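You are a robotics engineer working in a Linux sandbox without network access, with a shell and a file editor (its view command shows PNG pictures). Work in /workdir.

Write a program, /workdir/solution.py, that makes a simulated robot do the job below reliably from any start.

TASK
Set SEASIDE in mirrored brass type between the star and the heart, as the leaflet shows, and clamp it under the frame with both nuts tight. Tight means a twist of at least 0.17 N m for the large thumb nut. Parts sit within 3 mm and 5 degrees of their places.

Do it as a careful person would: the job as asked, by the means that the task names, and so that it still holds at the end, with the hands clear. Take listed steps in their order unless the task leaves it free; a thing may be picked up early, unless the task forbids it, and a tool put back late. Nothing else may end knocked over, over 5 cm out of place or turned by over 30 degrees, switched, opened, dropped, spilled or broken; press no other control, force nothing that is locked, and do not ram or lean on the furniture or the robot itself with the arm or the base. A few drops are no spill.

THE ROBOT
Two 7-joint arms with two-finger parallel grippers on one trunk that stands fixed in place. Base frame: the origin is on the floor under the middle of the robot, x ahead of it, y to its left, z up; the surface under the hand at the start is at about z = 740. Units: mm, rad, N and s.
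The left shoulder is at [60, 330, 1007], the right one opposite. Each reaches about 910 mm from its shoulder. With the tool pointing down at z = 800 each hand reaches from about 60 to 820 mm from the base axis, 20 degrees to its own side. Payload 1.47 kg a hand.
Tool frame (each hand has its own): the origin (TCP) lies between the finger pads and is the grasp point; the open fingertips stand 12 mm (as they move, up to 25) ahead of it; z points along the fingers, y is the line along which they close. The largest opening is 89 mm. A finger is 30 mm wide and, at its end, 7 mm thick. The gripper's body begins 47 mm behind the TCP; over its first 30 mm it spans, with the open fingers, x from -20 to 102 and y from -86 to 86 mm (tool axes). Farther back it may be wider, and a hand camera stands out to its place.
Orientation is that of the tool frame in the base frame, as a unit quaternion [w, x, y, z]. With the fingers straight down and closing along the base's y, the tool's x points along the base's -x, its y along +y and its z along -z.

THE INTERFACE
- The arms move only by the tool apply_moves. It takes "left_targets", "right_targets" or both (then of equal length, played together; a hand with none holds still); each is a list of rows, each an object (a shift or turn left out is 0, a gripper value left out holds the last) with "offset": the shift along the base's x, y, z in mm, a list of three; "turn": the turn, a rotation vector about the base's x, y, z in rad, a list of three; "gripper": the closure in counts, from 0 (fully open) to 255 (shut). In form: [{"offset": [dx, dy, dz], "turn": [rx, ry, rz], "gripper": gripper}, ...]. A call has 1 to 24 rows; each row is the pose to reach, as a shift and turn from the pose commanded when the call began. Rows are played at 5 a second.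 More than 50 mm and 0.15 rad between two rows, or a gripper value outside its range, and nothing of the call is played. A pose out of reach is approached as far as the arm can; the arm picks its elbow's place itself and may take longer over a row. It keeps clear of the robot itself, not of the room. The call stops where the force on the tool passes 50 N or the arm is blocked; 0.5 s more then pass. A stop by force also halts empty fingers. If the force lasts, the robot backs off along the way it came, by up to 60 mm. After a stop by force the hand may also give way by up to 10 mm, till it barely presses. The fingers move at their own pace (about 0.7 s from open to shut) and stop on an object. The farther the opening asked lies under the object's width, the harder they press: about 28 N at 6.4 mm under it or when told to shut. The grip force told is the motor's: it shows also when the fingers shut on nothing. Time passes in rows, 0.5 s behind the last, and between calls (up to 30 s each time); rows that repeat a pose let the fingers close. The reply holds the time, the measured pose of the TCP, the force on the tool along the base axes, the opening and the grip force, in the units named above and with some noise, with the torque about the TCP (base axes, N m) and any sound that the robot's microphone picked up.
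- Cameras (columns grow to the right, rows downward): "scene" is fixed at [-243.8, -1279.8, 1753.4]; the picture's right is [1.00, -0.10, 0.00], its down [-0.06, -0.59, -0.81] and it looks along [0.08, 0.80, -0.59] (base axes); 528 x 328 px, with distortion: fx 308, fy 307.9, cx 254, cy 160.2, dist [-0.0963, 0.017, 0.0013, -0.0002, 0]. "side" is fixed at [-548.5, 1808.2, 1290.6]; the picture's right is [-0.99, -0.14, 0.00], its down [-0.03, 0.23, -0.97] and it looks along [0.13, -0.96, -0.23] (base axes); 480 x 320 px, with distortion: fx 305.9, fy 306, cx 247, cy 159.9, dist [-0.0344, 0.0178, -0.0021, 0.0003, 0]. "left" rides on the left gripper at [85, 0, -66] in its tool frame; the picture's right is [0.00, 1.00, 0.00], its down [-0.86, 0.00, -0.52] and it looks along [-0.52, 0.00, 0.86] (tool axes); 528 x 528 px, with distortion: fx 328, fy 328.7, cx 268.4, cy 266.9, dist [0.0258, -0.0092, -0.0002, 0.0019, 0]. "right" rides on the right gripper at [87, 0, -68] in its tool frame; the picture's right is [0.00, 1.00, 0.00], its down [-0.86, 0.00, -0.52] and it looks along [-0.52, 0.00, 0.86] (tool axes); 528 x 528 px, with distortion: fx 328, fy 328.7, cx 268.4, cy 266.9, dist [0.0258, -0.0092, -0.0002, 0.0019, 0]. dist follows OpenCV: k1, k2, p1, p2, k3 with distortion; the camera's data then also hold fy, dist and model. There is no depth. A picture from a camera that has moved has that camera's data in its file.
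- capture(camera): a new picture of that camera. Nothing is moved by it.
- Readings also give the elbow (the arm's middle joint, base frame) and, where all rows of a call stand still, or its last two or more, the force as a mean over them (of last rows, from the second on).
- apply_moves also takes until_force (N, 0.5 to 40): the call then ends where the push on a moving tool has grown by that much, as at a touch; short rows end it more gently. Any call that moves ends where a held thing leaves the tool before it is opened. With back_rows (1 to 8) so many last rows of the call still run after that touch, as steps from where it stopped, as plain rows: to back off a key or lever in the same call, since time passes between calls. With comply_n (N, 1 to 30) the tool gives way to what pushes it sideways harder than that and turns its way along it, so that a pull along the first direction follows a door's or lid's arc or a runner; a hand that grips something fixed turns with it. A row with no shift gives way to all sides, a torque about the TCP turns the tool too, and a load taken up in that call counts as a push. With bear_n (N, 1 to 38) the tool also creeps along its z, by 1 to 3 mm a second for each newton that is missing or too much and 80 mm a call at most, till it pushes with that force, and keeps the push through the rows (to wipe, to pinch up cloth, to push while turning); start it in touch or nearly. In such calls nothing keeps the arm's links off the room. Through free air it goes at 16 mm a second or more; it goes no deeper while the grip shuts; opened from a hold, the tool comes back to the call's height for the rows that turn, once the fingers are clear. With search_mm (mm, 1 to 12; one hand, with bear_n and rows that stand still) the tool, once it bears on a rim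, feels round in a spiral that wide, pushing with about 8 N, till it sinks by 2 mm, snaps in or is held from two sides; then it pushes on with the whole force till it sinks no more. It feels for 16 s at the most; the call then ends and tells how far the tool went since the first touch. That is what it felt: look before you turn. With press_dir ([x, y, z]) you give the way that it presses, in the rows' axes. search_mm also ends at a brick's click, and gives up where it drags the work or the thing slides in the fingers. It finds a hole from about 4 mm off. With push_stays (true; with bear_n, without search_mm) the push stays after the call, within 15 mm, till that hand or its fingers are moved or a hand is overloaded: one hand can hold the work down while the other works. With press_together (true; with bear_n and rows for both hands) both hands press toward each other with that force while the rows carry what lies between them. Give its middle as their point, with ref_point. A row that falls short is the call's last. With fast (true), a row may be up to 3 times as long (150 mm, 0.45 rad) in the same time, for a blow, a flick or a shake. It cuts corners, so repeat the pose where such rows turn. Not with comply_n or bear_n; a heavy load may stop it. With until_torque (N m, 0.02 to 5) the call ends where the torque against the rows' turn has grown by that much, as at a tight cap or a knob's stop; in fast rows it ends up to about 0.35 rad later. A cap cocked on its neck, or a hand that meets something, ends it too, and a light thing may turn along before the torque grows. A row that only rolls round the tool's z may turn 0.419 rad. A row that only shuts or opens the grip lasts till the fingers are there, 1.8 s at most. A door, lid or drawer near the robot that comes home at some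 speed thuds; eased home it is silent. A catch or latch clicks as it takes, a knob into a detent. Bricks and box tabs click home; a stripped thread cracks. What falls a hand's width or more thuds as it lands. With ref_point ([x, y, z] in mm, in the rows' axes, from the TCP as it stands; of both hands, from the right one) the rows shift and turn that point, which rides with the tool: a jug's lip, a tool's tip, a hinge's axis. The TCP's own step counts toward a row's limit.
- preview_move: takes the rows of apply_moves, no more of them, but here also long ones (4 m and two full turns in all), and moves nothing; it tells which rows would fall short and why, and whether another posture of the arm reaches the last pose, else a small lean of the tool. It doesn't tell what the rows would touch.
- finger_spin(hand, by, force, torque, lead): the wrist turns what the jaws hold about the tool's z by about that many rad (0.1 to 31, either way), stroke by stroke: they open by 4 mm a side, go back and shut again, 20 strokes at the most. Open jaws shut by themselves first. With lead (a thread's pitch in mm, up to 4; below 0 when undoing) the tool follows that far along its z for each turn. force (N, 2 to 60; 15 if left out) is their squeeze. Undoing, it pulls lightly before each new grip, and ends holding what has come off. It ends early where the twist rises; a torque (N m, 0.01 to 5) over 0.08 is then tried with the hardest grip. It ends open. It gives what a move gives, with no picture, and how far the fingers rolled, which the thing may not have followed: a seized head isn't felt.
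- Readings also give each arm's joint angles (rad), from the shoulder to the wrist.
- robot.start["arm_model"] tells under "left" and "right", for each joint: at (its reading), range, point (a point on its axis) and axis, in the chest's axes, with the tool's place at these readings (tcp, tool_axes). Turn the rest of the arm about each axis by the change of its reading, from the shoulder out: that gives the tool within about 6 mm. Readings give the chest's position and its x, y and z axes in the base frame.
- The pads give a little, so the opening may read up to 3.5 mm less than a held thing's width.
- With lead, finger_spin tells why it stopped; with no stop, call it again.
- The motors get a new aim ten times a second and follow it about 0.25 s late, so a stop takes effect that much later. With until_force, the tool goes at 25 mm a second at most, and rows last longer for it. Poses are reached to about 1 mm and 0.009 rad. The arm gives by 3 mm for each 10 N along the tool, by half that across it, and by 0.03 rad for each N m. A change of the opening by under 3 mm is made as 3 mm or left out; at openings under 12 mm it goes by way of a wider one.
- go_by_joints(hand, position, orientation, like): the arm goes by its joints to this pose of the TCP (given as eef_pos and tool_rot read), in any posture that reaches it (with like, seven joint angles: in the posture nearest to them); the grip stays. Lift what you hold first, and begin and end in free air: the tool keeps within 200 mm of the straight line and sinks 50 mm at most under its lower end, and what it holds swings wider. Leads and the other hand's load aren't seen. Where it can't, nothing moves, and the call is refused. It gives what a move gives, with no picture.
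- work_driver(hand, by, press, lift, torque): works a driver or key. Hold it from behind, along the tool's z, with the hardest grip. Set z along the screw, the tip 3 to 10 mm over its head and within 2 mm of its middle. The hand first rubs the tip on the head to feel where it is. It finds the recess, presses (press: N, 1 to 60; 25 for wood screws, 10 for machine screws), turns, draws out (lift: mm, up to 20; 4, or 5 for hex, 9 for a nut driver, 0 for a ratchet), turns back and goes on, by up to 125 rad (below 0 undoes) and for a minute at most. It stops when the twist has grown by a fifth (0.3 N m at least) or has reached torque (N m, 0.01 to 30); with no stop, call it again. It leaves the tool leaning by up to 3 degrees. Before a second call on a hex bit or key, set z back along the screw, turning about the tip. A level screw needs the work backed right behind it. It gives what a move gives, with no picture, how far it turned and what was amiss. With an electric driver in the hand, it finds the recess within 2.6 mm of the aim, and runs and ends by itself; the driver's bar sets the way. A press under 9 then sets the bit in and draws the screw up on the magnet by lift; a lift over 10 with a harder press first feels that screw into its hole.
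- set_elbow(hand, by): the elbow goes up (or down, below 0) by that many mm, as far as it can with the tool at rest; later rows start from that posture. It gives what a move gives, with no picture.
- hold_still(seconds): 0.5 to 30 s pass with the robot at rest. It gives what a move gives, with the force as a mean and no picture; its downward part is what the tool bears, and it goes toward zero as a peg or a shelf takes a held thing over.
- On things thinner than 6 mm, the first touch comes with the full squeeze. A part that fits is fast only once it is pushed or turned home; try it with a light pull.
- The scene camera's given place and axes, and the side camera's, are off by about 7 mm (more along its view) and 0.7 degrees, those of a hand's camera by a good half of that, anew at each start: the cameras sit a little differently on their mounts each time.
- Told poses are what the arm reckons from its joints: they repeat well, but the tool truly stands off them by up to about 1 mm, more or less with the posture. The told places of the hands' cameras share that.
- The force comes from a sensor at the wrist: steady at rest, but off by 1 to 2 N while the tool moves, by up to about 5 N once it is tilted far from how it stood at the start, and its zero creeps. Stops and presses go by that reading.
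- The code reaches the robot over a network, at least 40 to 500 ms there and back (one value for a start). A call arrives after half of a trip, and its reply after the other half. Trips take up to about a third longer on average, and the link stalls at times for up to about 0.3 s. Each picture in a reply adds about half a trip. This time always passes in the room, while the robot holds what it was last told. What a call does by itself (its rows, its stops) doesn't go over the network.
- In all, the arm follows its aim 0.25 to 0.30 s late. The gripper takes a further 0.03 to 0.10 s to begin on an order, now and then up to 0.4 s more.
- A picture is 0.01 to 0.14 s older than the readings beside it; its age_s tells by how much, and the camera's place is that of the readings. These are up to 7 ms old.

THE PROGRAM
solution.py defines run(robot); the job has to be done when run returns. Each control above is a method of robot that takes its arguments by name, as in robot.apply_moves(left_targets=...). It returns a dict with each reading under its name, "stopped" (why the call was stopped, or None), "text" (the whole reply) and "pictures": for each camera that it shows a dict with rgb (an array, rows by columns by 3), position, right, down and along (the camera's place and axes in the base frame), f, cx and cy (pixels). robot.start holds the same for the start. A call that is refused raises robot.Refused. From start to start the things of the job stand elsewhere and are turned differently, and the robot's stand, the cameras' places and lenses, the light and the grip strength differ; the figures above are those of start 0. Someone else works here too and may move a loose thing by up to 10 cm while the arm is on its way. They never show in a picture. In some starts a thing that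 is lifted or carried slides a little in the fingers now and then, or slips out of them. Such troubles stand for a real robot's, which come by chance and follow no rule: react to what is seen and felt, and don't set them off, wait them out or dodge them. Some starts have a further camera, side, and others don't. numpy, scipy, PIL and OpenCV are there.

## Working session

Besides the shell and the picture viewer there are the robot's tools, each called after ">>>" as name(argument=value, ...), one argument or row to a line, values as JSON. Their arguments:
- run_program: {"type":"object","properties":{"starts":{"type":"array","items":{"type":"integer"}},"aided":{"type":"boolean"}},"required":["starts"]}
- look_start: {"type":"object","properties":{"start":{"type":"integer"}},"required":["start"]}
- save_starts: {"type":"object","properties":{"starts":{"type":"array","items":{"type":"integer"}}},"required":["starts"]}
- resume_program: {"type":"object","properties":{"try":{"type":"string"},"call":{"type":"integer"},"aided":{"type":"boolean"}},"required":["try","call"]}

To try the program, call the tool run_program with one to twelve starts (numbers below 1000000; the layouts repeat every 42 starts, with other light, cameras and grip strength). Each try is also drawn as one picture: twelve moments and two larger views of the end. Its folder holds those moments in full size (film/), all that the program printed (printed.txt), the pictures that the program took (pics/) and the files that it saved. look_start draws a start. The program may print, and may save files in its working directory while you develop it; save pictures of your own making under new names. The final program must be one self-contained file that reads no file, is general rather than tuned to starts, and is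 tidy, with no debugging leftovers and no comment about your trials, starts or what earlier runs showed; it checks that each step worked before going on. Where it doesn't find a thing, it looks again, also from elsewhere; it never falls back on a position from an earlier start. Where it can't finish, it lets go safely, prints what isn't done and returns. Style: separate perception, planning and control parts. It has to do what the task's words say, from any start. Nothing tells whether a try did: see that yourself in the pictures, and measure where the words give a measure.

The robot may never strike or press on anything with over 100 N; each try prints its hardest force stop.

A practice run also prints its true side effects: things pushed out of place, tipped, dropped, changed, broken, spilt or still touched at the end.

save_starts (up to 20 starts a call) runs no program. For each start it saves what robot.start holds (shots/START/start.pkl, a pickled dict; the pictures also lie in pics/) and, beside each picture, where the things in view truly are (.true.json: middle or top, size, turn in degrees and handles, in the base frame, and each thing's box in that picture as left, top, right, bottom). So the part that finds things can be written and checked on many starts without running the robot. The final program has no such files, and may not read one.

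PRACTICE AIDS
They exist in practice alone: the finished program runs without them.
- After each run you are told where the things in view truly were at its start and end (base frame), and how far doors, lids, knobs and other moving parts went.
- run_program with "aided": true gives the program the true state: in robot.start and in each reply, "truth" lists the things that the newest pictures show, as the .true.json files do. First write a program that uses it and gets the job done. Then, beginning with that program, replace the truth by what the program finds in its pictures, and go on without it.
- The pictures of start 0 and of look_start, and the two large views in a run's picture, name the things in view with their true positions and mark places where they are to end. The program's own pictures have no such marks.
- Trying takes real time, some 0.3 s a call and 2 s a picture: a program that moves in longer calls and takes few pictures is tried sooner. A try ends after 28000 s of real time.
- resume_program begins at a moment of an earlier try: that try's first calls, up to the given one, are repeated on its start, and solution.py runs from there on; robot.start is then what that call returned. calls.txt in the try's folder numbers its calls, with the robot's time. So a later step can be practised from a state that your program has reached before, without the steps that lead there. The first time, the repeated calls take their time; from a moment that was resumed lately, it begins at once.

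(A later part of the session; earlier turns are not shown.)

```bash
cd /workdir; cat > summ.py <<'E'
import pickle, json, glob, sys
import numpy as np
for i in range(44):
    try: s=pickle.load(open(f'shots/{i}/start.pkl','rb'))
    except: continue
    th={}
    allt=[]
    for f in sorted(glob.glob(f'shots/{i}/pics/*.true.json')):
        t=json.load(open(f))['things']
        for x in t:
            k=(x['name'],tuple(x['centre']))
            if k not in th: th[k]=x
    print('==',i,list(s['pictures']),'L',s['left_eef_pos'],s['left_tool_rot'],'R',s['right_eef_pos'],s['right_tool_rot'],s['chest position'])
    print('   ', ' | '.join(f"{x['name']} {x['centre']} {x['size']} {x['yaw']}" for x in th.values() if not x['name'].endswith(' type')))
    print('   ', ' '.join(f"{x['name'].replace('letter ','').replace(' type','')}({x['centre'][0]:.0f},{x['centre'][1]:.0f},{x['yaw']:.0f}{',T%d'%x['tilt'] if x['tilt'] else ''})" for x in th.values() if x['name'].endswith(' type')), set((tuple(x['size']),x['centre'][2]) for x in th.values() if x['name'].endswith(' type')))
E
python3 summ.py | head -70
```

```text
== 0 ['scene', 'right', 'left', 'side'] L [427.2, 320.8, 1065.2] [0.001, 0.0, 1.0, 0.001] R [389.2, -40.8, 1068.3] [-0.002, 0.001, 1.0, 0.001] [0.0, 0.1, 1007.1]
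    type holder [599.0, 30.0, 760.0] [252.0, 52.0, 40.0] 44.0 | clamp frame [666.0, -290.0, 756.0] [250.0, 44.0, 6.0] -111.0 | large thumb nut [574.0, -247.0, 758.0] [25.0, 25.0, 21.0] -77.0 | large thumb nut [567.0, -316.0, 758.0] [25.0, 25.0, 21.0] -91.0 | type board [610.0, 320.0, 744.0] [280.0, 280.0, 8.0] -90.0
    star(612,218,-90) s(684,278,90) e(540,398,-82) a(540,218,-90) s(612,338,0) i(540,338,-96) d(700,338,-30) e(612,278,180) heart(540,278,-85) t(612,398,85) r(684,398,-90) {((18.0, 26.0, 25.0), 760.0)}
== 1 ['scene', 'right', 'left', 'side'] L [564.0, 216.6, 989.4] [0.001, -0.001, 1.0, 0.0] R [531.6, -182.5, 983.7] [-0.001, -0.001, 1.0, 0.0] [-0.0, 0.1, 1007.0]
    type holder [575.0, -133.0, 760.0] [252.0, 52.0, 40.0] -14.0 | clamp frame [661.0, -385.0, 756.0] [250.0, 44.0, 6.0] -66.0 | large thumb nut [544.0, -320.0, 758.0] [25.0, 25.0, 21.0] -91.0 | large thumb nut [543.0, -400.0, 758.0] [25.0, 25.0, 21.0] -91.0 | type board [610.0, 220.0, 744.0] [280.0, 280.0, 8.0] -90.0
    star(612,118,-90) s(684,178,90) e(540,298,-82) a(540,118,-90) s(612,238,0) i(540,238,-96) d(689,256,-129) e(612,178,-180) heart(540,178,-85) t(612,298,85) r(684,298,-90) {((18.0, 26.0, 25.0), 760.0)}
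== 2 ['scene', 'right', 'left', 'side'] L [436.7, 152.2, 989.7] [0.0, 0.0, 1.0, 0.0] R [434.6, -159.3, 1013.3] [0.0, 0.0, 1.0, 0.0] [-0.1, -0.0, 1007.0]
    type holder [611.0, -126.0, 760.0] [252.0, 52.0, 40.0] 22.0 | clamp frame [662.0, -381.0, 759.0] [250.0, 44.0, 6.0] -89.0 | large thumb nut [560.0, -313.0, 758.0] [25.0, 25.0, 21.0] -89.0 | large thumb nut [544.0, -361.0, 758.0] [25.0, 25.0, 21.0] 9.0 | type board [610.0, 220.0, 744.0] [280.0, 280.0, 8.0] -90.0
    star(612,118,-90) s(674,184,-79) e(540,298,-82) a(540,118,-90) s(623,224,-108) i(540,238,-96) d(684,238,90) e(612,178,-180) heart(540,178,-85) t(612,298,85) f(684,118,-90) {((18.0, 26.0, 25.0), 760.0)}
== 3 ['scene', 'right', 'left', 'side'] L [428.3, 174.4, 1067.6] [0.0, -0.001, 1.0, 0.0] R [428.0, -176.5, 1007.8] [0.0, 0.0, 1.0, 0.0] [0.1, -0.1, 1006.9]
    type holder [613.0, -85.0, 760.0] [252.0, 52.0, 40.0] -60.0 | clamp frame [711.0, -376.0, 759.0] [250.0, 44.0, 6.0] -91.0 | large thumb nut [612.0, -305.0, 758.0] [25.0, 25.0, 21.0] -91.0 | large thumb nut [593.0, -351.0, 758.0] [25.0, 25.0, 21.0] -2.0 | type board [660.0, 220.0, 744.0] [280.0, 280.0, 8.0] -90.0 | clamp board [656.0, -375.0, 748.0] [280.0, 280.0, 16.0] -91.0
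    star(662,118,-90) s(734,178,90) e(594,288,135) a(590,118,-90) s(675,241,-26) i(590,238,-96) d(749,228,7) e(662,178,-180) heart(607,185,-152) t(662,298,85) {((18.0, 26.0, 25.0), 760.0)}
== 4 ['scene', 'right', 'left', 'side'] L [408.6, 217.2, 1045.5] [0.0, 0.001, 1.0, 0.0] R [472.4, -132.5, 1053.3] [0.0, 0.0, 1.0, 0.0] [0.0, -0.0, 1007.0]
    type holder [582.0, -25.0, 760.0] [252.0, 52.0, 40.0] -34.0 | clamp frame [651.0, -368.0, 759.0] [250.0, 44.0, 6.0] -98.0 | large thumb nut [577.0, -303.0, 758.0] [25.0, 25.0, 21.0] -4.0 | large thumb nut [551.0, -364.0, 758.0] [25.0, 25.0, 21.0] -98.0 | type board [610.0, 270.0, 744.0] [280.0, 280.0, 8.0] -90.0
    star(612,168,-90) s(684,228,90) e(540,348,-82) a(540,168,-90) s(601,276,91) i(540,288,-96) d(684,288,90) e(612,228,180) heart(540,228,-85) t(612,348,85) f(684,168,-90) {((18.0, 26.0, 25.0), 760.0)}
== 5 ['scene', 'right', 'left', 'side'] L [449.5, 216.6, 1012.6] [0.0, 0.0, 1.0, 0.0] R [434.8, -158.8, 1042.2] [0.0, 0.0, 1.0, 0.0] [0.0, -0.1, 1007.1]
    type holder [605.0, -29.0, 760.0] [252.0, 52.0, 40.0] -176.0 | clamp frame [722.0, -320.0, 759.0] [250.0, 44.0, 6.0] -89.0 | large thumb nut [622.0, -251.0, 758.0] [25.0, 25.0, 21.0] -89.0 | large thumb nut [602.0, -318.0, 758.0] [25.0, 25.0, 21.0] -125.0 | type board [660.0, 270.0, 744.0] [280.0, 280.0, 8.0] -90.0
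    star(662,168,-90) s(734,228,90) e(590,348,-82) a(571,162,58) s(662,288,0) i(590,288,-96) d(734,288,90) e(657,218,-71) heart(590,228,-85) t(662,348,85) f(734,168,-90) {((18.0, 26.0, 25.0), 760.0)}
== 6 ['scene', 'right', 'left', 'side'] L [390.1, 248.0, 1052.9] [0.001, 0.0, 1.0, 0.001] R [381.2, -90.2, 1067.2] [0.0, 0.0, 1.0, 0.0] [0.1, 0.1, 1007.0]
    type holder [708.0, -34.0, 760.0] [252.0, 52.0, 40.0] -27.0 | clamp frame [749.0, -367.0, 759.0] [250.0, 44.0, 6.0] -89.0 | large thumb nut [648.0, -298.0, 758.0] [25.0, 25.0, 21.0] -89.0 | large thumb nut [645.0, -345.0, 758.0] [25.0, 25.0, 21.0] -1.0 | type board [710.0, 270.0, 744.0] [280.0, 280.0, 8.0] -90.0
    star(712,168,-90) s(788,242,1) e(640,348,-82) a(640,168,-90) s(712,288,0) i(640,288,-96) d(784,288,90) e(725,237,74) heart(640,228,-85) t(712,348,85) {((18.0, 26.0, 25.0), 760.0)}
== 7 ['scene', 'right', 'left', 'side'] L [415.0, 204.5, 1047.8] [0.0, 0.0, 1.0, 0.0] R [446.8, -120.3, 1019.1] [0.0, 0.0, 1.0, -0.001] [0.0, 0.0, 1007.1]
    type holder [664.0, -27.0, 760.0] [252.0, 52.0, 40.0] 50.0 | clamp frame [708.0, -384.0, 759.0] [250.0, 44.0, 6.0] -96.0 | large thumb nut [616.0, -304.0, 758.0] [25.0, 25.0, 21.0] -96.0 | large thumb nut [608.0, -383.0, 758.0] [25.0, 25.0, 21.0] -96.0 | type board [660.0, 270.0, 744.0] [280.0, 280.0, 8.0] -90.0 | clamp board [654.0, -378.0, 748.0] [280.0, 280.0, 16.0] -96.0
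    star(662,168,-90) s(734,228,90) e(590,348,-82) a(590,168,-90) s(662,288,0) i(590,288,-96) d(734,288,90) e(681,224,-176) heart(602,243,39) t(662,348,85) {((18.0, 26.0, 25.0), 760.0)}
== 8 ['scene', 'right', 'left', 'side'] L [374.0, 271.6, 1068.4] [0.0, 0.002, 1.0, 0.0] R [387.7, -52.8, 1059.4] [0.0, -0.001, 1.0, 0.0] [0.1, 0.1, 1007.0]
    type holder [740.0, 73.0, 760.0] [252.0, 52.0, 40.0] 49.0 | clamp frame [749.0, -270.0, 759.0] [250.0, 44.0, 6.0] -84.0 | large thumb nut [663.0, -225.0, 758.0] [25.0, 25.0, 21.0] 57.0 | large thumb nut [650.0, -290.0, 758.0] [25.0, 25.0, 21.0] -84.0
    star(712,268,-90) s(784,328,90) e(640,448,-82) a(640,268,-90) s(712,388,0) i(640,388,-96) d(784,388,90) e(712,328,-180) heart(656,331,114) {((18.0, 26.0, 25.0), 760.0)}
== 9 ['scene', 'right', 'left', 'side'] L [293.8, 655.3, 1044.8] [0.0, -0.001, 1.0, 0.0] R [444.5, -129.4, 994.6] [0.0, -0.002, 1.0, -0.001] [0.1, 0.1, 1007.0]
    type holder [663.0, 8.0, 760.0] [252.0, 52.0, 40.0] 133.0 | clamp frame [692.0, -273.0, 759.0] [250.0, 44.0, 6.0] -90.0 | large thumb nut [592.0, -203.0, 758.0] [25.0, 25.0, 21.0] -90.0 | large thumb nut [592.0, -283.0, 758.0] [25.0, 25.0, 21.0] -90.0 | clamp board [637.0, -273.0, 748.0] [280.0, 280.0, 16.0] -90.0
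    star(662,218,-90) s(734,278,90) e(590,398,-82) a(590,218,-90) s(662,338,0) i(602,323,-176) d(724,335,-145) e(662,278,180) heart(590,278,-85) {((18.0, 26.0, 25.0), 760.0)}
== 10 ['scene', 'right', 'left', 'side'] L [392.6, 245.1, 1075.5] [0.0, -0.001, 1.0, 0.0] R [432.9, -163.3, 1054.1] [0.001, 0.0, 1.0, 0.0] [0.0, 0.1, 1006.8]
    type holder [557.0, -39.0, 760.0] [252.0, 52.0, 40.0] -77.0 | clamp frame [665.0, -330.0, 759.0] [250.0, 44.0, 6.0] -90.0 | large thumb nut [547.0, -257.0, 758.0] [25.0, 25.0, 21.0] -53.0 | large thumb nut [565.0, -340.0, 758.0] [25.0, 25.0, 21.0] -90.0 | clamp board [610.0, -330.0, 748.0] [280.0, 280.0, 16.0] -90.0 | type board [610.0, 270.0, 744.0] [280.0, 280.0, 8.0] -90.0
    star(593,184,85) s(684,228,90) e(540,348,-82) a(540,168,-90) s(612,288,0) i(540,288,-96) d(677,304,135) e(612,228,-180) heart(540,228,-85) t(612,348,85) {((18.0, 26.0, 25.0), 760.0)}
== 11 ['scene', 'right', 'left', 'side'] L [345.1, 611.2, 1083.8] [0.001, 0.0, 1.0, 0.0] R [420.8, -192.7, 1063.1] [0.001, -0.001, 1.0, 0.001] [0.0, -0.0, 1007.1]
    type holder [606.0, -118.0, 760.0] [252.0, 52.0, 40.0] 29.0 | clamp frame [647.0, -374.0, 759.0] [250.0, 44.0, 6.0] -90.0 | large thumb nut [548.0, -303.0, 758.0] [25.0, 25.0, 21.0] -90.0 | large thumb nut [557.0, -377.0, 758.0] [25.0, 25.0, 21.0] -138.0 | clamp board [592.0, -373.0, 748.0] [280.0, 280.0, 16.0] -90.0
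    star(630,115,-82) s(704,172,76) e(540,298,-82) a(540,118,-90) s(631,244,110) i(540,238,-96) d(684,238,90) e(612,178,-180) heart(540,178,-85) {((18.0, 26.0, 25.0), 760.0)}
== 12 ['scene', 'right', 'left', 'side'] L [271.6, 670.2, 1071.0] [0.0, 0.0, 1.0, 0.0] R [459.6, -56.8, 1034.8] [0.0, 0.0, 1.0, 0.0] [-0.1, -0.2, 1006.9]
    type holder [716.0, 81.0, 760.0] [252.0, 52.0, 40.0] 102.0 | clamp frame [753.0, -231.0, 759.0] [250.0, 44.0, 6.0] -86.0 | large thumb nut [648.0, -169.0, 758.0] [25.0, 25.0, 21.0] -86.0 | large thumb nut [654.0, -249.0, 758.0] [25.0, 25.0, 21.0] -86.0 | clamp board [698.0, -236.0, 748.0] [280.0, 280.0, 16.0] -86.0
    star(707,274,-93) s(782,330,87) e(644,457,-85) a(635,277,-93) s(724,384,-156) i(641,397,-99) d(785,390,87) e(724,339,-54) heart(656,326,-76) {((18.0, 26.0, 25.0), 760.0)}
== 13 ['scene', 'right', 'left', 'side'] L [431.3, 167.7, 1035.3] [0.0, -0.001, 1.0, 0.0] R [435.6, -155.6, 1037.3] [0.0, -0.001, 1.0, 0.0] [-0.2, 0.1, 1006.9]
    type holder [557.0, -104.0, 760.0] [252.0, 52.0, 40.0] -5.0 | clamp frame [658.0, -374.0, 759.0] [250.0, 44.0, 6.0] -86.0 | large thumb nut [554.0, -310.0, 758.0] [25.0, 25.0, 21.0] -86.0 | large thumb nut [559.0, -390.0, 758.0] [25.0, 25.0, 21.0] -86.0 | type board [610.0, 220.0, 744.0] [280.0, 280.0, 8.0] -90.0
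    star(612,118,-90) s(684,178,90) e(540,298,-82) a(540,118,-90) s(612,238,0) i(540,238,-96) d(684,238,90) e(612,178,-180) heart(540,178,-85) t(612,298,85) f(684,118,-90) {((18.0, 26.0, 25.0), 760.0)}
== 14 ['scene', 'right', 'left', 'side'] L [412.2, 211.5, 1048.3] [0.0, 0.0, 1.0, -0.001] R [586.1, -86.5, 1045.1] [0.0, -0.001, 1.0, -0.001] [0.1, 0.0, 1006.9]
    type holder [607.0, 9.0, 760.0] [252.0, 52.0, 40.0] -18.0 | clamp frame [719.0, -316.0, 756.0] [250.0, 44.0, 6.0] -77.0 | large thumb nut [598.0, -255.0, 758.0] [25.0, 25.0, 21.0] -61.0 | large thumb nut [599.0, -325.0, 758.0] [25.0, 25.0, 21.0] -99.0 | clamp board [645.0, -321.0, 748.0] [280.0, 280.0, 16.0] -99.0 | type board [660.0, 270.0, 744.0] [280.0, 280.0, 8.0] -90.0
    star(662,168,-90) s(730,247,-86) e(590,348,-82) a(590,168,-90) s(662,288,0) i(590,288,-96) d(734,288,90) e(662,228,-180) heart(601,239,56) t(662,348,85) {((18.0, 26.0, 25.0), 760.0)}
== 15 ['scene', 'right', 'left', 'side'] L [489.8, 212.6, 991.8] [0.0, 0.0, 1.0, 0.0] R [436.2, -154.6, 1000.1] [0.0, -0.001, 1.0, 0.0] [-0.1, 0.0, 1007.1]
    type holder [713.0, -123.0, 760.0] [252.0, 52.0, 40.0] -68.0 | clamp frame [768.0, -445.0, 759.0] [250.0, 44.0, 6.0] -90.0 | large thumb nut [668.0, -374.0, 758.0] [25.0, 25.0, 21.0] -90.0 | large thumb nut [659.0, -419.0, 758.0] [25.0, 25.0, 21.0] -5.0 | type board [710.0, 170.0, 744.0] [280.0, 280.0, 8.0] -90.0
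    star(712,68,-90) s(777,116,-12) e(640,248,-82) a(640,68,-90) s(712,188,0) i(640,188,-96) d(768,189,-125) e(715,110,-42) heart(640,128,-85) t(712,248,85) r(784,248,-90) {((18.0, 26.0, 25.0), 760.0)}
== 16 ['scene', 'right', 'left', 'side'] L [431.9, 166.4, 1039.7] [0.0, -0.001, 1.0, 0.0] R [434.9, -158.7, 1023.0] [0.0, 0.0, 1.0, 0.0] [-0.1, 0.0, 1007.1]
    type holder [680.0, -128.0, 760.0] [252.0, 52.0, 40.0] 4.0 | clamp frame [764.0, -465.0, 759.0] [250.0, 44.0, 6.0] -94.0 | large thumb nut [668.0, -388.0, 758.0] [25.0, 25.0, 21.0] -94.0 | large thumb nut [663.0, -468.0, 758.0] [25.0, 25.0, 21.0] -94.0 | type board [710.0, 170.0, 744.0] [280.0, 280.0, 8.0] -90.0
    star(713,53,-107) s(784,128,90) e(640,248,-82) a(640,68,-90) s(698,187,-180) i(640,188,-96) d(784,188,90) e(698,146,3) heart(640,128,-85) t(712,248,85) {((18.0, 26.0, 25.0), 760.0)}
== 17 ['scene', 'right', 'left', 'side'] L [418.5, 285.1, 1030.0] [0.0, 0.0, 1.0, 0.0] R [443.8, -131.6, 1053.5] [0.0, 0.0, 1.0, 0.0] [0.1, -0.0, 1007.0]
    type holder [623.0, 19.0, 760.0] [252.0, 52.0, 40.0] 161.0 | clamp frame [717.0, -301.0, 759.0] [250.0, 44.0, 6.0] -93.0 | large thumb nut [620.0, -227.0, 758.0] [25.0, 25.0, 21.0] -93.0 | large thumb nut [617.0, -307.0, 758.0] [25.0, 25.0, 21.0] -93.0 | type board [660.0, 320.0, 744.0] [280.0, 280.0, 8.0] -90.0 | clamp board [662.0, -299.0, 748.0] [280.0, 280.0, 16.0] -93.0
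    star(662,218,-90) s(715,276,-4) e(590,398,-82) a(590,218,-90) s(678,348,-99) i(590,338,-96) d(734,338,90) e(662,278,180) heart(590,278,-85) t(662,398,85) {((18.0, 26.0, 25.0), 760.0)}
== 18 ['scene', 'right', 'left', 'side'] L [406.3, 221.3, 1065.4] [0.0, 0.0, 1.0, 0.0] R [559.2, -236.1, 987.3] [0.0, 0.0, 1.0, 0.001] [0.0, -0.0, 1007.0]
    type holder [595.0, -108.0, 760.0] [252.0, 52.0, 40.0] 6.0 | clamp frame [656.0, -381.0, 759.0] [250.0, 44.0, 6.0] -90.0 | large thumb nut [556.0, -311.0, 758.0] [25.0, 25.0, 21.0] -90.0 | large thumb nut [543.0, -410.0, 758.0] [25.0, 25.0, 21.0] -165.0 | clamp board [601.0, -381.0, 748.0] [280.0, 280.0, 16.0] -90.0 | type board [610.0, 220.0, 744.0] [280.0, 280.0, 8.0] -90.0
    star(609,101,-87) s(684,178,90) e(540,298,-82) a(540,118,-90) s(612,238,0) i(540,238,-96) d(684,238,90) e(612,178,-180) heart(540,178,-85) t(612,298,85) {((18.0, 26.0, 25.0), 760.0)}
== 19 ['scene', 'right', 'left', 'side'] L [468.1, 331.4, 1003.4] [0.0, 0.0, 1.0, 0.0] R [386.5, -63.2, 1059.2] [0.0, 0.0, 1.0, 0.0] [-0.0, -0.1, 1007.2]
    type holder [583.0, -3.0, 760.0] [252.0, 52.0, 40.0] -20.0 | clamp frame [647.0, -305.0, 759.0] [250.0, 44.0, 6.0] -92.0 | large thumb nut [549.0, -232.0, 758.0] [25.0, 25.0, 21.0] -92.0 | large thumb nut [546.0, -312.0, 758.0] [25.0, 25.0, 21.0] -92.0 | type board [610.0, 270.0, 744.0] [280.0, 280.0, 8.0] -90.0
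    star(612,168,-90) s(683,246,-150) e(557,337,33) a(540,168,-90) s(594,268,-53) i(540,288,-96) d(684,288,90) e(612,228,180) heart(540,228,-85) t(612,348,85) r(684,348,-90) {((18.0, 26.0, 25.0), 760.0)}
== 20 ['scene', 'right', 'left', 'side'] L [336.4, 619.6, 1006.6] [0.0, 0.0, 1.0, 0.0] R [368.0, -133.8, 1080.7] [-0.001, 0.0, 1.0, -0.001] [-0.1, -0.2, 1007.1]
    type holder [674.0, -24.0, 760.0] [252.0, 52.0, 40.0] 178.0 | clamp frame [761.0, -425.0, 759.0] [250.0, 44.0, 6.0] -84.0 | large thumb nut [656.0, -342.0, 758.0] [25.0, 25.0, 21.0] -87.0 | large thumb nut [660.0, -422.0, 758.0] [25.0, 25.0, 21.0] -87.0
    star(710,132,-79) s(784,178,90) e(645,284,-139) a(640,118,-90) s(712,238,0) i(640,238,-96) d(767,237,58) e(704,197,74) heart(650,177,130) {((18.0, 26.0, 25.0), 760.0)}
== 21 ['scene', 'right', 'left', 'side'] L [496.6, 415.6, 992.7] [0.001, 0.002, 1.0, 0.001] R [456.2, -78.8, 1001.6] [0.0, 0.0, 1.0, 0.0] [0.1, -0.0, 1007.0]
    type holder [697.0, 97.0, 760.0] [252.0, 52.0, 40.0] -32.0 | clamp frame [765.0, -230.0, 759.0] [250.0, 44.0, 6.0] -90.0 | large thumb nut [652.0, -141.0, 758.0] [25.0, 25.0, 21.0] 39.0 | large thumb nut [646.0, -217.0, 758.0] [25.0, 25.0, 21.0] 136.0 | type board [711.0, 380.0, 744.0] [280.0, 280.0, 8.0] -91.0
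    star(699,284,176) s(784,337,89) e(643,460,-83) a(639,280,-91) s(713,398,-1) i(641,400,-97) d(785,397,89) e(712,338,179) heart(659,320,-123) t(715,458,84) r(787,457,-91) {((18.0, 26.0, 25.0), 760.0)}
== 22 ['scene', 'right', 'left', 'side'] L [418.4, 385.4, 1060.2] [0.001, 0.0, 1.0, 0.001] R [388.0, -54.3, 1056.6] [0.0, 0.0, 1.0, 0.001] [0.1, 0.2, 1007.2]
    type holder [606.0, 76.0, 760.0] [252.0, 52.0, 40.0] -128.0 | clamp frame [646.0, -239.0, 759.0] [250.0, 44.0, 6.0] -101.0 | large thumb nut [561.0, -151.0, 758.0] [25.0, 25.0, 21.0] -101.0 | large thumb nut [546.0, -230.0, 758.0] [25.0, 25.0, 21.0] -101.0 | type board [610.0, 370.0, 744.0] [280.0, 280.0, 8.0] -90.0
    star(612,268,-90) s(684,328,90) e(540,448,-82) a(540,268,-90) s(612,388,0) i(540,388,-96) d(684,388,90) e(626,331,-89) heart(540,328,-85) t(612,448,85) r(684,448,-90) {((18.0, 26.0, 25.0), 760.0)}
== 23 ['scene', 'right', 'left', 'side'] L [393.4, 243.5, 1080.4] [0.001, 0.0, 1.0, 0.0] R [451.5, -101.0, 1038.2] [0.0, 0.0, 1.0, 0.0] [-0.0, 0.0, 1007.1]Traceback (most recent call last):
  File "/workdir/summ.py", line 14, in <module>
    print('   ', ' | '.join(f"{x['name']} {x['centre']} {x['size']} {x['yaw']}" for x in th.values() if not x['name'].endswith(' type')))
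                 ~~~~~~~~~~^^^^^^^^^^^^^^^^^^^^^^^^^^^^^^^^^^^^^^^^^^^^^^^^^^^^^^^^^^^^^^^^^^^^^^^^^^^^^^^^^^^^^^^^^^^^^^^^^^^^^^^^^^^^^
  File "/workdir/summ.py", line 14, in <genexpr>
    print('   ', ' | '.join(f"{x['name']} {x['centre']} {x['size']} {x['yaw']}" for x in th.values() if not x['name'].endswith(' type')))
                                                         ~^^^^^^^^
KeyError: 'size'
```

```bash
cd /workdir; cat > summ.py <<'E'
import pickle, json, glob, sys
import numpy as np
for i in range(23,44):
    try: s=pickle.load(open(f'shots/{i}/start.pkl','rb'))
    except: continue
    th={}
    allt=[]
    for f in sorted(glob.glob(f'shots/{i}/pics/*.true.json')):
        t=json.load(open(f))['things']
        for x in t:
            k=(x['name'],tuple(x['centre']))
            if 'size' not in x: print(x); continue
            if k not in th: th[k]=x
    print('==',i,len(s['pictures']),'L',s['left_eef_pos'],'R',s['right_eef_pos'], ' | '.join(f"{x['name'][-6:]} {[int(v) for v in x['centre']]} {x['yaw']:.0f}" for x in th.values() if not x['name'].endswith(' type')))
    print('   ', ' '.join(f"{x['name'].replace('letter ','').replace(' type','')}({x['centre'][0]:.0f},{x['centre'][1]:.0f},{x['yaw']:.0f}{',T%d'%x['tilt'] if x['tilt'] else ''})" for x in th.values() if x['name'].endswith(' type')))
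E
python3 summ.py | cut -c1-330
python3 - <<'E'
import pickle, numpy as np, cv2
ims=[]
for i in [1,2,9,15]:
    s=pickle.load(open(f'/workdir/shots/{i}/start.pkl','rb'))
    ims.append(np.vstack([s['pictures'][c]['rgb'][::-1,::-1] for c in ('left','right')]))
cv2.imwrite('/tmp/a.png',np.hstack(ims)[...,::-1])
E
```

```text
== 23 4 L [393.4, 243.5, 1080.4] R [451.5, -101.0, 1038.2] holder [642, 37, 760] -132 |  frame [642, -318, 759] -90 | mb nut [559, -252, 758] -84 | mb nut [558, -312, 758] -118 |  board [587, -318, 748] -90 |  board [610, 320, 744] -90
    star(612,218,-90) s(693,278,80) e(552,382,-13) a(540,218,-90) s(612,338,0) i(540,338,-96) d(680,325,-55) e(612,278,180) heart(540,278,-85) t(612,398,85)
== 24 4 L [325.3, 630.3, 1029.5] R [380.9, -92.0, 1068.1] holder [673, -57, 760] 166 |  frame [757, -356, 759] -92 | mb nut [665, -274, 758] -113 | mb nut [657, -363, 758] -92
    e(640,348,-82) a(640,168,-90) s(712,288,0) i(640,288,-96) d(784,288,90) e(712,228,-180) heart(640,228,-85)
== 25 4 L [417.0, 200.0, 1066.9] R [419.0, -197.8, 1081.9] holder [663, -120, 760] 162 |  frame [716, -412, 759] -88 | mb nut [614, -346, 758] -88 | mb nut [617, -394, 758] -90 |  board [660, 220, 744] -90
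    star(671,121,-8) s(752,160,175) e(590,298,-82) a(590,118,-90) s(662,238,0) i(590,238,-96) d(734,238,90) e(662,178,-180) heart(590,178,-85) t(662,298,85) f(734,118,-90)
== 26 4 L [415.7, 344.0, 1044.4] R [384.9, -72.5, 1061.8] holder [566, -9, 760] 29 |  frame [655, -301, 759] -85 | mb nut [550, -240, 758] -85 | mb nut [556, -320, 758] -85 |  board [610, 320, 744] -90
    star(624,235,-36) s(684,278,90) e(540,398,-82) a(540,218,-90) s(612,338,0) i(540,338,-96) d(684,338,90) e(612,278,-180) heart(540,278,-85) t(612,398,85) r(684,398,-90)
== 27 4 L [420.2, 193.2, 1075.8] R [444.6, -129.4, 1017.6] holder [611, -85, 760] 147 |  frame [667, -379, 759] -90 | mb nut [568, -308, 758] -90 | mb nut [555, -363, 758] 75 |  board [610, 220, 744] -90 |  board [612, -379, 748] -90
    star(612,118,-90) s(684,178,90) e(540,298,-82) a(540,118,-90) s(612,238,0) i(540,238,-96) d(700,246,-45) e(612,178,180) heart(540,178,-85) t(612,298,85)
== 28 4 L [443.1, 250.1, 1035.1] R [377.0, -103.4, 1084.1] holder [663, -20, 760] 163 |  frame [706, -366, 759] -84 | mb nut [599, -307, 758] -84 | mb nut [603, -363, 758] -61 |  board [660, 220, 744] -90
    star(662,118,-90) s(734,178,90) e(590,298,-82) a(581,120,107) s(662,238,0) i(590,238,-96) d(734,238,90) e(662,178,180) heart(590,178,-85) t(662,298,85) r(734,298,-90)
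== 29 4 L [408.8, 217.1, 1059.8] R [434.1, -161.0, 992.8] holder [696, -12, 760] -134 |  frame [758, -344, 759] -95 | mb nut [658, -276, 758] -33 | mb nut [669, -320, 758] 175 |  board [703, -340, 748] -95 |  board [710, 270, 744] -90
    star(712,168,-90) s(784,228,90) e(640,348,-82) a(640,168,-90) s(712,288,0) i(640,288,-96) d(784,288,90) e(712,228,-180) heart(640,228,-85) t(712,348,85)
== 30 4 L [469.5, 255.0, 1021.3] R [446.3, -121.4, 990.3] holder [608, -72, 760] 173 |  frame [662, -340, 756] 109 | mb nut [540, -275, 758] -87 | mb nut [544, -355, 758] -87 |  board [610, 220, 744] -90
    star(611,134,-170) s(684,178,90) e(540,298,-82) a(540,118,-90) s(604,223,152) i(540,238,-96) d(700,224,169) e(612,178,180) heart(556,189,-87) t(612,298,85) r(684,298,-90)
== 31 4 L [407.9, 218.2, 1061.1] R [384.5, -75.3, 1063.8] holder [603, -20, 760] 7 |  frame [647, -365, 759] -89 | mb nut [545, -298, 758] -89 | mb nut [547, -378, 758] -89 |  board [610, 270, 744] -90
    star(612,168,-90) s(684,228,90) e(554,363,-149) a(540,168,-90) s(612,288,0) i(552,300,49) d(704,298,-112) e(612,228,-180) heart(540,228,-85) t(612,348,85) f(684,168,-90)
{'name': 'brown carton left bottom flap', 'centre': [388.0, -850.0, 750.0], 'handles': [[356.0, -875.0, 751.0]], 'moves': 'turns', 'axis': [0.0, -1.0, 0.03], 'pivot': [429.0, -850.0, 750.0], 'now': 0.0, 'shut_open': [90.0, 0.0]}
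{'name': 'brown carton left bottom flap', 'centre': [388.0, -850.0, 750.0], 'handles': [[356.0, -875.0, 751.0]], 'moves': 'turns', 'axis': [0.0, -1.0, 0.03], 'pivot': [429.0, -850.0, 750.0], 'now': 0.0, 'shut_open': [90.0, 0.0], 'box': [-1, 124, 103, 198]}
{'name': 'brown carton left bottom flap', 'centre': [388.0, -850.0, 750.0], 'handles': [[356.0, -875.0, 751.0]], 'moves': 'turns', 'axis': [0.0, -1.0, 0.03], 'pivot': [429.0, -850.0, 750.0], 'now': 0.0, 'shut_open': [90.0, 0.0], 'box': [116, 65, 142, 85]}
{'name': 'brown carton left bottom flap', 'centre': [388.0, -850.0, 750.0], 'handles': [[356.0, -875.0, 751.0]], 'moves': 'turns', 'axis': [0.0, -1.0, 0.03], 'pivot': [429.0, -850.0, 750.0], 'now': 0.0, 'shut_open': [90.0, 0.0]}
== 32 4 L [396.0, 239.5, 1090.5] R [378.0, -573.8, 1069.8] holder [694, -75, 760] -11 |  frame [751, -341, 759] -82 | mb nut [642, -286, 758] -82 | mb nut [668, -331, 758] 160 | pe gun [499, -677, 769] 0 | et tin [615, -575, 755] -84
    star(722,185,127) s(784,228,90) e(651,365,75) a(640,168,-90) s(712,288,0) i(642,270,37) d(784,288,90) e(712,228,-180) heart(640,228,-85)
== 33 4 L [452.0, 243.2, 1035.8] R [444.8, -128.5, 1056.9] holder [545, -93, 760] 117 |  frame [664, -388, 759] -89 | mb nut [562, -330, 758] 177 | mb nut [569, -374, 758] -53 |  board [610, 220, 744] -90
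    star(612,118,-90) s(684,178,90) e(540,298,-82) a(540,118,-90) s(612,238,0) i(540,238,-96) d(684,238,90) e(606,194,131) heart(540,178,-85) t(612,298,85) r(684,298,-90)
== 34 4 L [431.0, 315.5, 1064.5] R [387.0, -57.8, 1088.5] holder [649, -19, 760] -1 |  frame [707, -248, 759] -86 | mb nut [603, -184, 758] -86 | mb nut [608, -264, 758] -86 |  board [660, 320, 744] -90
    star(662,218,-90) s(744,295,-155) e(590,398,-82) a(590,218,-90) s(677,339,155) i(590,338,-96) d(734,338,90) e(672,290,66) heart(590,278,-85) t(662,398,85) r(734,398,-90)
== 35 4 L [424.9, 323.2, 1009.7] R [447.6, -116.9, 1003.0] holder [646, 36, 760] 82 |  frame [649, -278, 759] -89 | mb nut [548, -209, 758] -89 | mb nut [559, -262, 758] -91 |  board [610, 320, 744] -90 |  board [594, -279, 748] -89
    star(612,218,-90) s(684,278,90) e(540,398,-82) a(540,218,-90) s(632,355,-96) i(540,338,-96) d(684,338,90) e(630,272,-59) heart(540,278,-85) t(612,398,85)
== 36 4 L [349.8, 606.3, 1012.5] R [414.1, -206.9, 1025.2] holder [639, -133, 760] 7 |  frame [706, -411, 759] -89 | mb nut [604, -343, 758] -89 | mb nut [601, -400, 758] -119 |  board [651, -412, 748] -89
    star(662,118,-90) s(734,178,90) e(606,301,159) a(590,118,-90) s(662,238,0) i(590,238,-96) d(730,227,-143) e(662,178,-180)
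== 37 4 L [410.1, 214.3, 1042.4] R [423.7, -186.5, 1060.6] holder [581, -108, 760] -153 |  frame [652, -408, 759] -94 | mb nut [558, -330, 758] -94 | mb nut [542, -395, 758] -37 |  board [610, 220, 744] -90
    star(612,118,-90) s(684,178,90) e(540,298,-82) a(540,118,-90) s(602,248,113) i(540,238,-96) d(684,238,90) e(612,178,-180) heart(540,178,-85) t(612,298,85) r(684,298,-90)
== 38 4 L [410.6, 277.8, 1031.7] R [532.3, -211.7, 988.1] holder [684, -40, 760] 144 |  frame [743, -344, 759] -94 | mb nut [648, -268, 758] -94 | mb nut [659, -339, 758] 14 |  board [689, -341, 748] -94 |  board [710, 270, 744] -90
    star(712,168,-90) s(782,239,91) e(642,332,51) a(640,168,-90) s(712,288,0) i(640,288,-96) d(784,288,90) e(716,244,73) heart(640,228,-85) t(712,348,85)
== 39 4 L [391.6, 246.6, 1076.0] R [453.9, -91.6, 980.7] holder [595, 28, 760] -4 |  frame [671, -288, 759] -89 | mb nut [586, -232, 758] -124 | mb nut [574, -279, 758] -37 |  board [616, -289, 748] -89 |  board [610, 320, 744] -90
    star(612,218,-90) s(684,278,90) e(540,398,-82) a(540,218,-90) s(612,338,0) i(540,338,-96) d(684,338,90) e(612,278,-180) heart(540,278,-85) t(612,398,85)
== 40 4 L [421.4, 190.6, 1059.9] R [442.5, -137.0, 1009.3] holder [624, -71, 760] -29 |  frame [707, -417, 759] -89 | mb nut [606, -348, 758] -89 | mb nut [607, -428, 758] -89 |  board [661, 229, 744] -91
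    star(661,127,-91) s(730,203,57) e(593,308,-83) a(589,128,-91) s(651,233,10) i(591,248,-97) d(735,245,89) e(662,187,179) heart(590,188,-86) t(665,307,84) f(733,125,-91)
== 41 4 L [418.2, 198.1, 1050.4] R [444.9, -126.8, 1019.6] holder [619, -91, 760] 54 |  frame [643, -372, 756] -102 | mb nut [541, -302, 758] 131 | mb nut [564, -390, 758] -87 |  board [610, 220, 744] -90
    star(607,132,11) s(668,193,116) e(540,298,-82) a(540,118,-90) s(612,238,0) i(540,238,-96) d(684,238,90) e(609,188,-155) heart(540,178,-85) t(612,298,85) f(684,118,-90)
== 42 4 L [402.6, 322.4, 1055.0] R [483.9, -107.1, 981.5] holder [599, 31, 760] 44 |  frame [667, -290, 756] -111 | mb nut [574, -247, 758] -77 | mb nut [567, -316, 758] -91 |  board [612, -307, 748] -91 |  board [610, 320, 744] -90
    star(612,218,-90) s(684,278,90) e(540,398,-82) a(540,218,-90) s(612,338,0) i(540,338,-96) d(700,338,-30) e(612,278,-180) heart(540,278,-85) t(612,398,85)
== 43 4 L [420.6, 193.4, 1064.3] R [412.3, -210.8, 1080.4] holder [575, -133, 760] -14 |  frame [661, -385, 756] -66 | mb nut [544, -320, 758] -91 | mb nut [543, -400, 758] -91 |  board [610, 220, 744] -90
    star(612,118,-90) s(684,178,90) e(540,298,-82) a(540,118,-90) s(612,238,0) i(540,238,-96) d(689,256,-129) e(612,178,-180) heart(540,178,-85) t(612,298,85) f(684,118,-90)
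```

View /tmp/a.png

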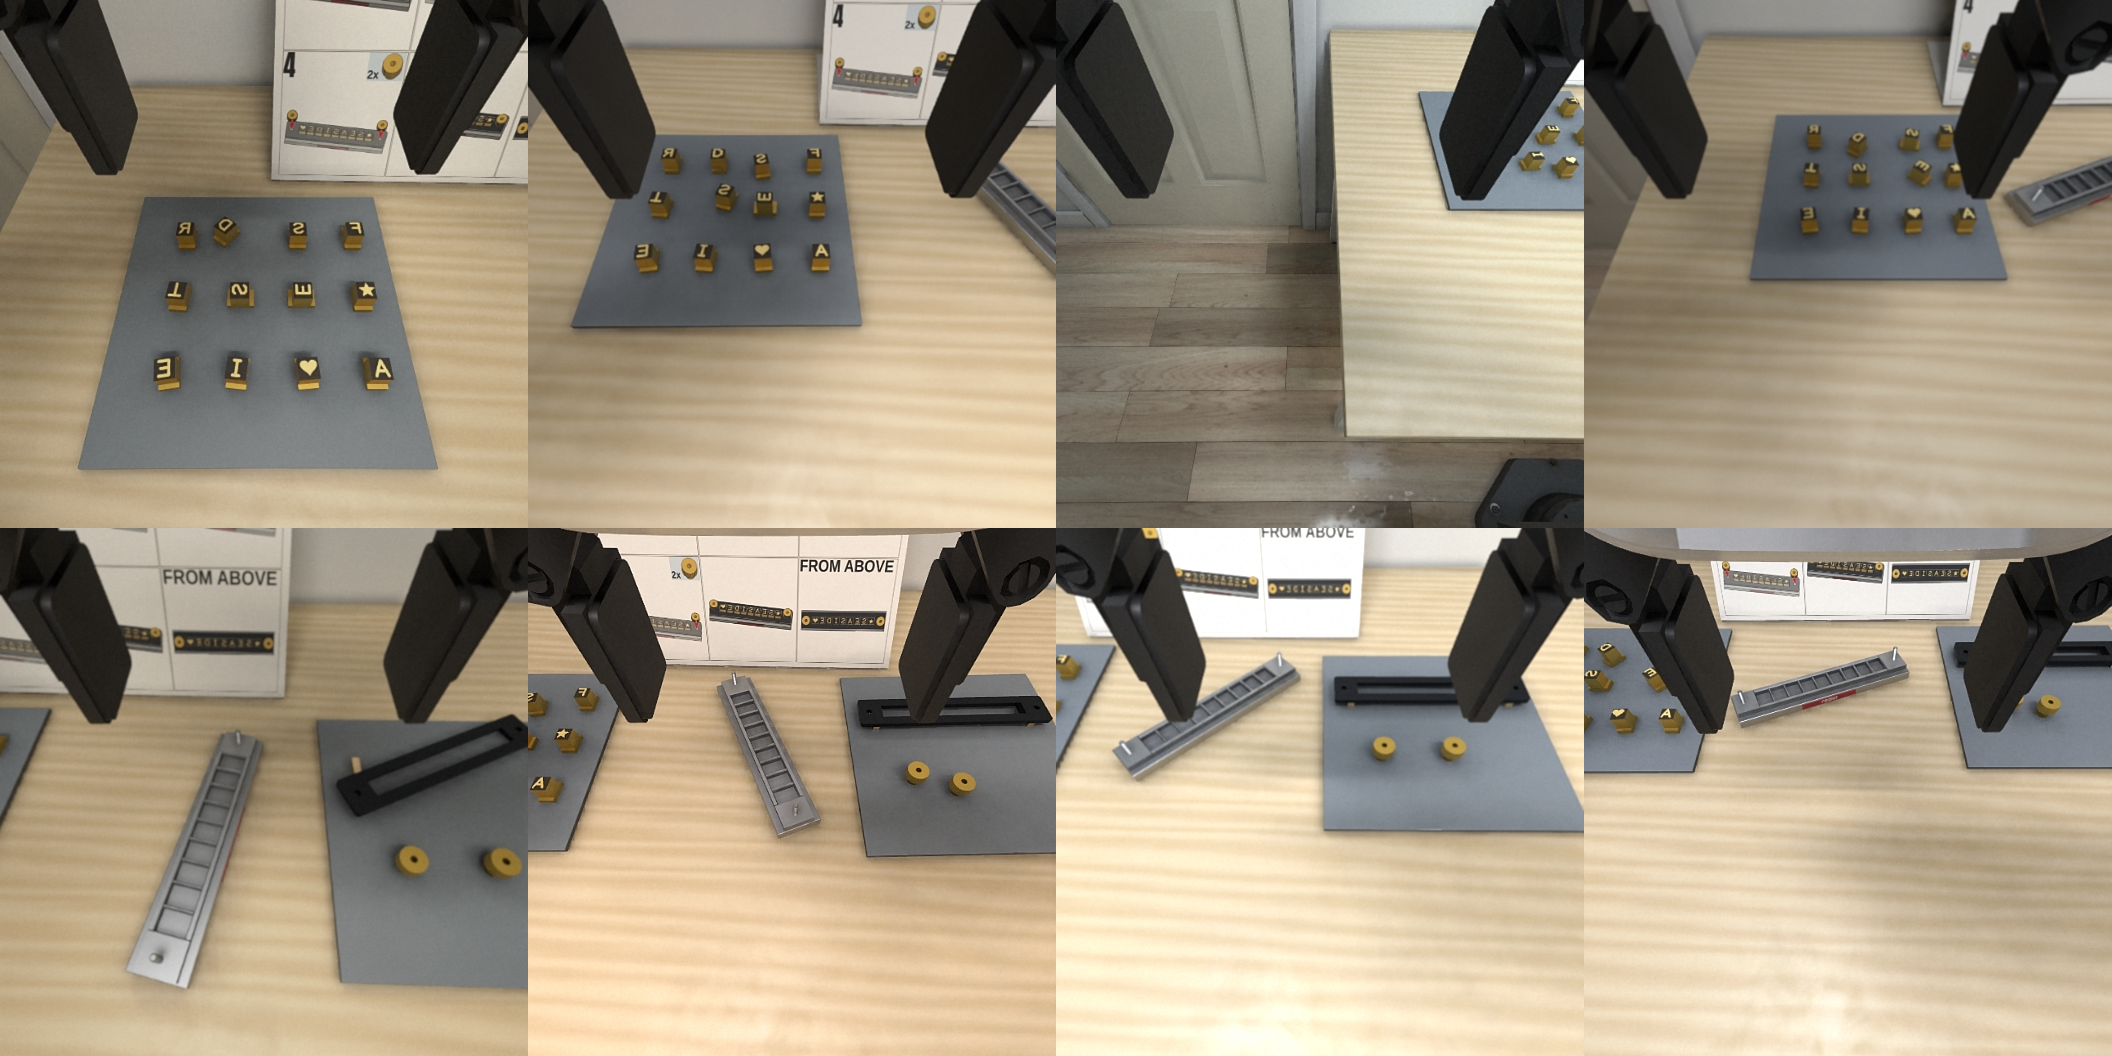

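```bash
cd /workdir; python3 - <<'E'
import pickle, numpy as np
from scipy.spatial.transform import Rotation as Ro
np.set_printoptions(precision=3,suppress=True,linewidth=200)
for i in range(0,44,2):
    s=pickle.load(open(f'/workdir/shots/{i}/start.pkl','rb'))
    o=f'{i} '
    for h in ('left','right'):
        q=s[h+'_tool_rot']; R=Ro.from_quat([*q[1:],q[0]]).as_matrix(); p=np.array(s[h+'_eef_pos'])
        c=s['pictures'][h]
        o+=f"{np.round(R.T@(c['position']-p),1)} {R.T@c['along']} f{c['f']} {c['rgb'].shape[:2]} k{c['dist'][0]} | "
    print(o)
E
```

```text
0 [ 84.8   0.  -66.1] [-0.516  0.001  0.856] f328.0 (528, 528) k0.0258 | [ 86.5  -0.4 -67.1] [-0.518  0.001  0.855] f328.0 (528, 528) k0.0258 | 
2 [ 86.5  -0.7 -67.8] [-0.518 -0.001  0.856] f328.0 (528, 528) k0.0258 | [ 86.6  -0.1 -67.2] [-0.517 -0.001  0.856] f328.0 (528, 528) k0.0258 | 
4 [ 87.2   0.1 -67.6] [-0.518 -0.001  0.856] f328.0 (528, 528) k0.0258 | [ 86.4   0.5 -67. ] [-0.517 -0.001  0.856] f328.0 (528, 528) k0.0258 | 
6 [ 86.6   0.8 -67.8] [-0.514  0.001  0.858] f328.0 (528, 528) k0.0258 | [ 86.3  -0.1 -67. ] [-0.516  0.001  0.857] f328.0 (528, 528) k0.0258 | 
8 [ 86.2   0.4 -68. ] [-0.517  0.     0.856] f328.0 (528, 528) k0.0258 | [ 86.5  -0.1 -67.4] [-0.517 -0.001  0.856] f328.0 (528, 528) k0.0258 | 
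10 [ 87.    0.8 -67.7] [-0.518 -0.002  0.856] f328.0 (528, 528) k0.0258 | [ 86.1  -0.1 -67.4] [-0.517 -0.001  0.856] f328.0 (528, 528) k0.0258 | 
12 [ 87.1   0.2 -67.7] [-0.517  0.001  0.856] f328.0 (528, 528) k0.0258 | [ 86.6   0.3 -67.3] [-0.516  0.001  0.856] f328.0 (528, 528) k0.0258 | 
14 [ 87.   -0.4 -68. ] [-0.517  0.     0.856] f328.0 (528, 528) k0.0258 | [ 86.7  -0.1 -67.2] [-0.517  0.     0.856] f328.0 (528, 528) k0.0258 | 
16 [ 86.2  -0.7 -67.8] [-0.517 -0.     0.856] f328.0 (528, 528) k0.0258 | [ 86.9  -0.2 -66.9] [-0.517  0.001  0.856] f328.0 (528, 528) k0.0258 | 
18 [ 86.    0.3 -67.6] [-0.517 -0.001  0.856] f328.0 (528, 528) k0.0258 | [ 86.5  -0.2 -67.2] [-0.517 -0.001  0.856] f328.0 (528, 528) k0.0258 | 
20 [ 86.8  -0.4 -67.8] [-0.517  0.     0.856] f328.0 (528, 528) k0.0258 | [ 86.7   0.3 -67.2] [-0.517  0.001  0.856] f328.0 (528, 528) k0.0258 | 
22 [ 86.9  -0.1 -67.7] [-0.517 -0.002  0.856] f328.0 (528, 528) k0.0258 | [ 86.5   0.  -67.3] [-0.517 -0.002  0.856] f328.0 (528, 528) k0.0258 | 
24 [ 87.2   0.3 -67.7] [-0.516 -0.001  0.856] f328.0 (528, 528) k0.0258 | [ 86.4  -0.2 -67. ] [-0.516 -0.     0.857] f328.0 (528, 528) k0.0258 | 
26 [ 86.9  -0.3 -67.8] [-0.517 -0.     0.856] f328.0 (528, 528) k0.0258 | [ 86.7   0.2 -67.3] [-0.517  0.     0.856] f328.0 (528, 528) k0.0258 | 
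28 [ 87.2   0.1 -67.8] [-0.519  0.001  0.855] f328.0 (528, 528) k0.0258 | [ 86.6   0.2 -67.2] [-0.518 -0.     0.855] f328.0 (528, 528) k0.0258 | 
30 [ 86.9  -0.6 -67.8] [-0.519  0.     0.855] f328.0 (528, 528) k0.0258 | [ 86.6   0.3 -67.3] [-0.518 -0.001  0.855] f328.0 (528, 528) k0.0258 | 
32 [ 86.9   0.6 -68. ] [-0.517  0.001  0.856] f328.0 (528, 528) k0.0258 | [ 86.2   0.3 -67. ] [-0.518  0.     0.856] f328.0 (528, 528) k0.0258 | 
34 [ 86.3  -0.1 -67.8] [-0.517  0.001  0.856] f328.0 (528, 528) k0.0258 | [ 86.3  -0.4 -67.6] [-0.516  0.001  0.856] f328.0 (528, 528) k0.0258 | 
36 [ 87.2  -0.3 -67.8] [-0.516 -0.001  0.857] f328.0 (528, 528) k0.0258 | [ 86.5   0.3 -67.5] [-0.515 -0.001  0.857] f328.0 (528, 528) k0.0258 | 
38 [ 87.   -0.5 -67.7] [-0.518  0.     0.855] f328.0 (528, 528) k0.0258 | [ 86.8   0.4 -67.1] [-0.518 -0.     0.855] f328.0 (528, 528) k0.0258 | 
40 [ 87.4  -0.  -68. ] [-0.514  0.     0.858] f328.0 (528, 528) k0.0258 | [ 86.7   0.3 -67.3] [-0.515  0.     0.857] f328.0 (528, 528) k0.0258 | 
42 [ 86.9   0.1 -67.7] [-0.518 -0.     0.856] f328.0 (528, 528) k0.0258 | [ 86.6   0.4 -67.2] [-0.517 -0.002  0.856] f328.0 (528, 528) k0.0258 | 
```

>>> look_start(
  start=3,
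)

```text
time: 0.0
left_eef_pos: [428.3, 174.4, 1067.6]
left_tool_rot: [0.0, -0.001, 1.0, 0.0]
left_force: [0.0, 0.0, 0.0]
left_torque: [0.0, 0.0, 0.0]
left_gripper_width: 88.8
left_finger_force: 0.1
left_joint angles: [0.684, -0.278, -0.244, 2.028, -0.066, 1.382, -2.679]
left_elbow: [43.9, 358.9, 1303.0]
right_eef_pos: [428.0, -176.5, 1007.8]
right_tool_rot: [0.0, 0.0, 1.0, 0.0]
right_force: [0.0, 0.0, 0.0]
right_torque: [0.0, 0.0, 0.0]
right_gripper_width: 88.8
right_finger_force: 0.0
right_joint angles: [1.433, -0.449, -0.888, 2.182, -0.36, 1.274, -2.435]
right_elbow: [87.1, -431.9, 1284.9]
chest position: [0.1, -0.1, 1006.9]
chest axes: [[1.0, 0.0004, 0.0], [-0.0004, 1.0, 0.0], [0.0, 0.0, 1.0]]
pictures: runs/004_start3/pics/000_scene.png, runs/004_start3/pics/000_right.png, runs/004_start3/pics/000_left.png, runs/004_start3/pics/000_side.png
```

```bash
mkdir -p /workdir/dev && cd /workdir && cat > dev/base.py <<'E'
import numpy as np, pickle, time
from scipy.spatial.transform import Rotation as Ro
import cv2
np.set_printoptions(precision=2,suppress=True,linewidth=200)
DOWN=np.array([[-1.,0,0],[0,1,0],[0,0,-1]])
def rz(a): return Ro.from_rotvec([0,0,a]).as_matrix()
def ry(a): return Ro.from_rotvec([0,a,0]).as_matrix()
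def rx(a): return Ro.from_rotvec([a,0,0]).as_matrix()
def q2R(q): return Ro.from_quat([*q[1:],q[0]]).as_matrix()
def R2q(R):
    q=Ro.from_matrix(R).as_quat(); return [float(q[3]),*map(float,q[:3])]
CAMP=np.array([86.6,0,-67.5]); CAMA=np.array([-0.517,0,0.856])
class Bot:
    def __init__(s,robot):
        s.r=robot; s.last=robot.start; s.log=[]
    def pose(s,h): return np.array(s.last[h+'_eef_pos'],float),q2R(s.last[h+'_tool_rot'])
    def call(s,name,**k):
        t=time.time(); r=getattr(s.r,name)(**k)
        if 'left_eef_pos' in r: s.last=r
        return r
    def move(s,h,p,R=None,g=None,step=45,astep=0.14,**k):
        p0,R0=s.pose(h)
        if R is None: R=R0
        d=np.array(p,float)-p0; w=Ro.from_matrix(R@R0.T).as_rotvec()
        n=max(1,int(np.ceil(max(np.linalg.norm(d)/step,np.linalg.norm(w)/astep))))
        if n>24:
            s.move(h,p0+d/2,Ro.from_rotvec(w/2).as_matrix()@R0,g,step,astep); return s.move(h,p,R,g,step,astep,**k)
        rows=[dict(offset=list(map(float,d*(i+1)/n)),turn=list(map(float,w*(i+1)/n))) for i in range(n)]
        if g is not None:
            for r in rows: r['gripper']=g
        r=s.call('apply_moves',**{h+'_targets':rows},**k)
        p1,R1=s.pose(h)
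        print('move',h,np.array(p),'err',p1-p,Ro.from_matrix(R1@R.T).as_rotvec()*57.3,r['stopped'],'t',r['time'],list(r.get('pictures',{})))
        return r
    def look(s,h,target,dist,R):
        p=np.array(target,float)-R@(CAMP+CAMA*dist)
        s.move(h,p,R)
        return s.snap(h)
    def snap(s,h):
        r=s.call('capture',camera=h)
        s.log.append({k:v for k,v in r.items()})
        return r
    def save(s): pickle.dump(s.log,open('log.pkl','wb'))
E
cat > dev/e1.py <<'E'
def run(robot):
    b=Bot(robot)
    print([m for m in dir(robot) if not m.startswith('_')])
    r=b.snap('right'); print(r['text'], r.keys())
    # leaflet
    r=b.move('right',[560,0,1060],ry(-0.15)@DOWN,g=0); print(r['text'])
    b.snap('right')
    b.move('right',[700,60,1050],ry(-0.1)@DOWN); b.snap('right')
    b.move('right',[700,-60,1050],ry(-0.1)@DOWN); b.snap('right')
    b.move('right',[690,-60,950],ry(-0.1)@DOWN); b.snap('right')
    b.move('right',[690,60,950],ry(-0.1)@DOWN); b.snap('right')
    b.look('right',[599,30,760],260,rz(0.77)@ry(0.54)@DOWN)
    b.look('right',[599,30,760],220,rz(-0.8)@ry(0.54)@DOWN)
    b.look('right',[599,30,760],220,rz(-0.8)@DOWN)
    b.look('right',[660,-290,760],240,rz(-0.37)@ry(0.54)@DOWN)
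    b.look('right',[570,-280,760],200,ry(-0.3)@DOWN)
    b.look('left',[612,308,760],260,ry(0.54)@DOWN)
    b.look('left',[580,308,760],200,ry(0.0)@DOWN)
    b.look('left',[560,308,760],200,ry(-0.3)@DOWN)
    b.save()
E
cat dev/base.py dev/e1.py > solution.py
```

```text
(no output)
```

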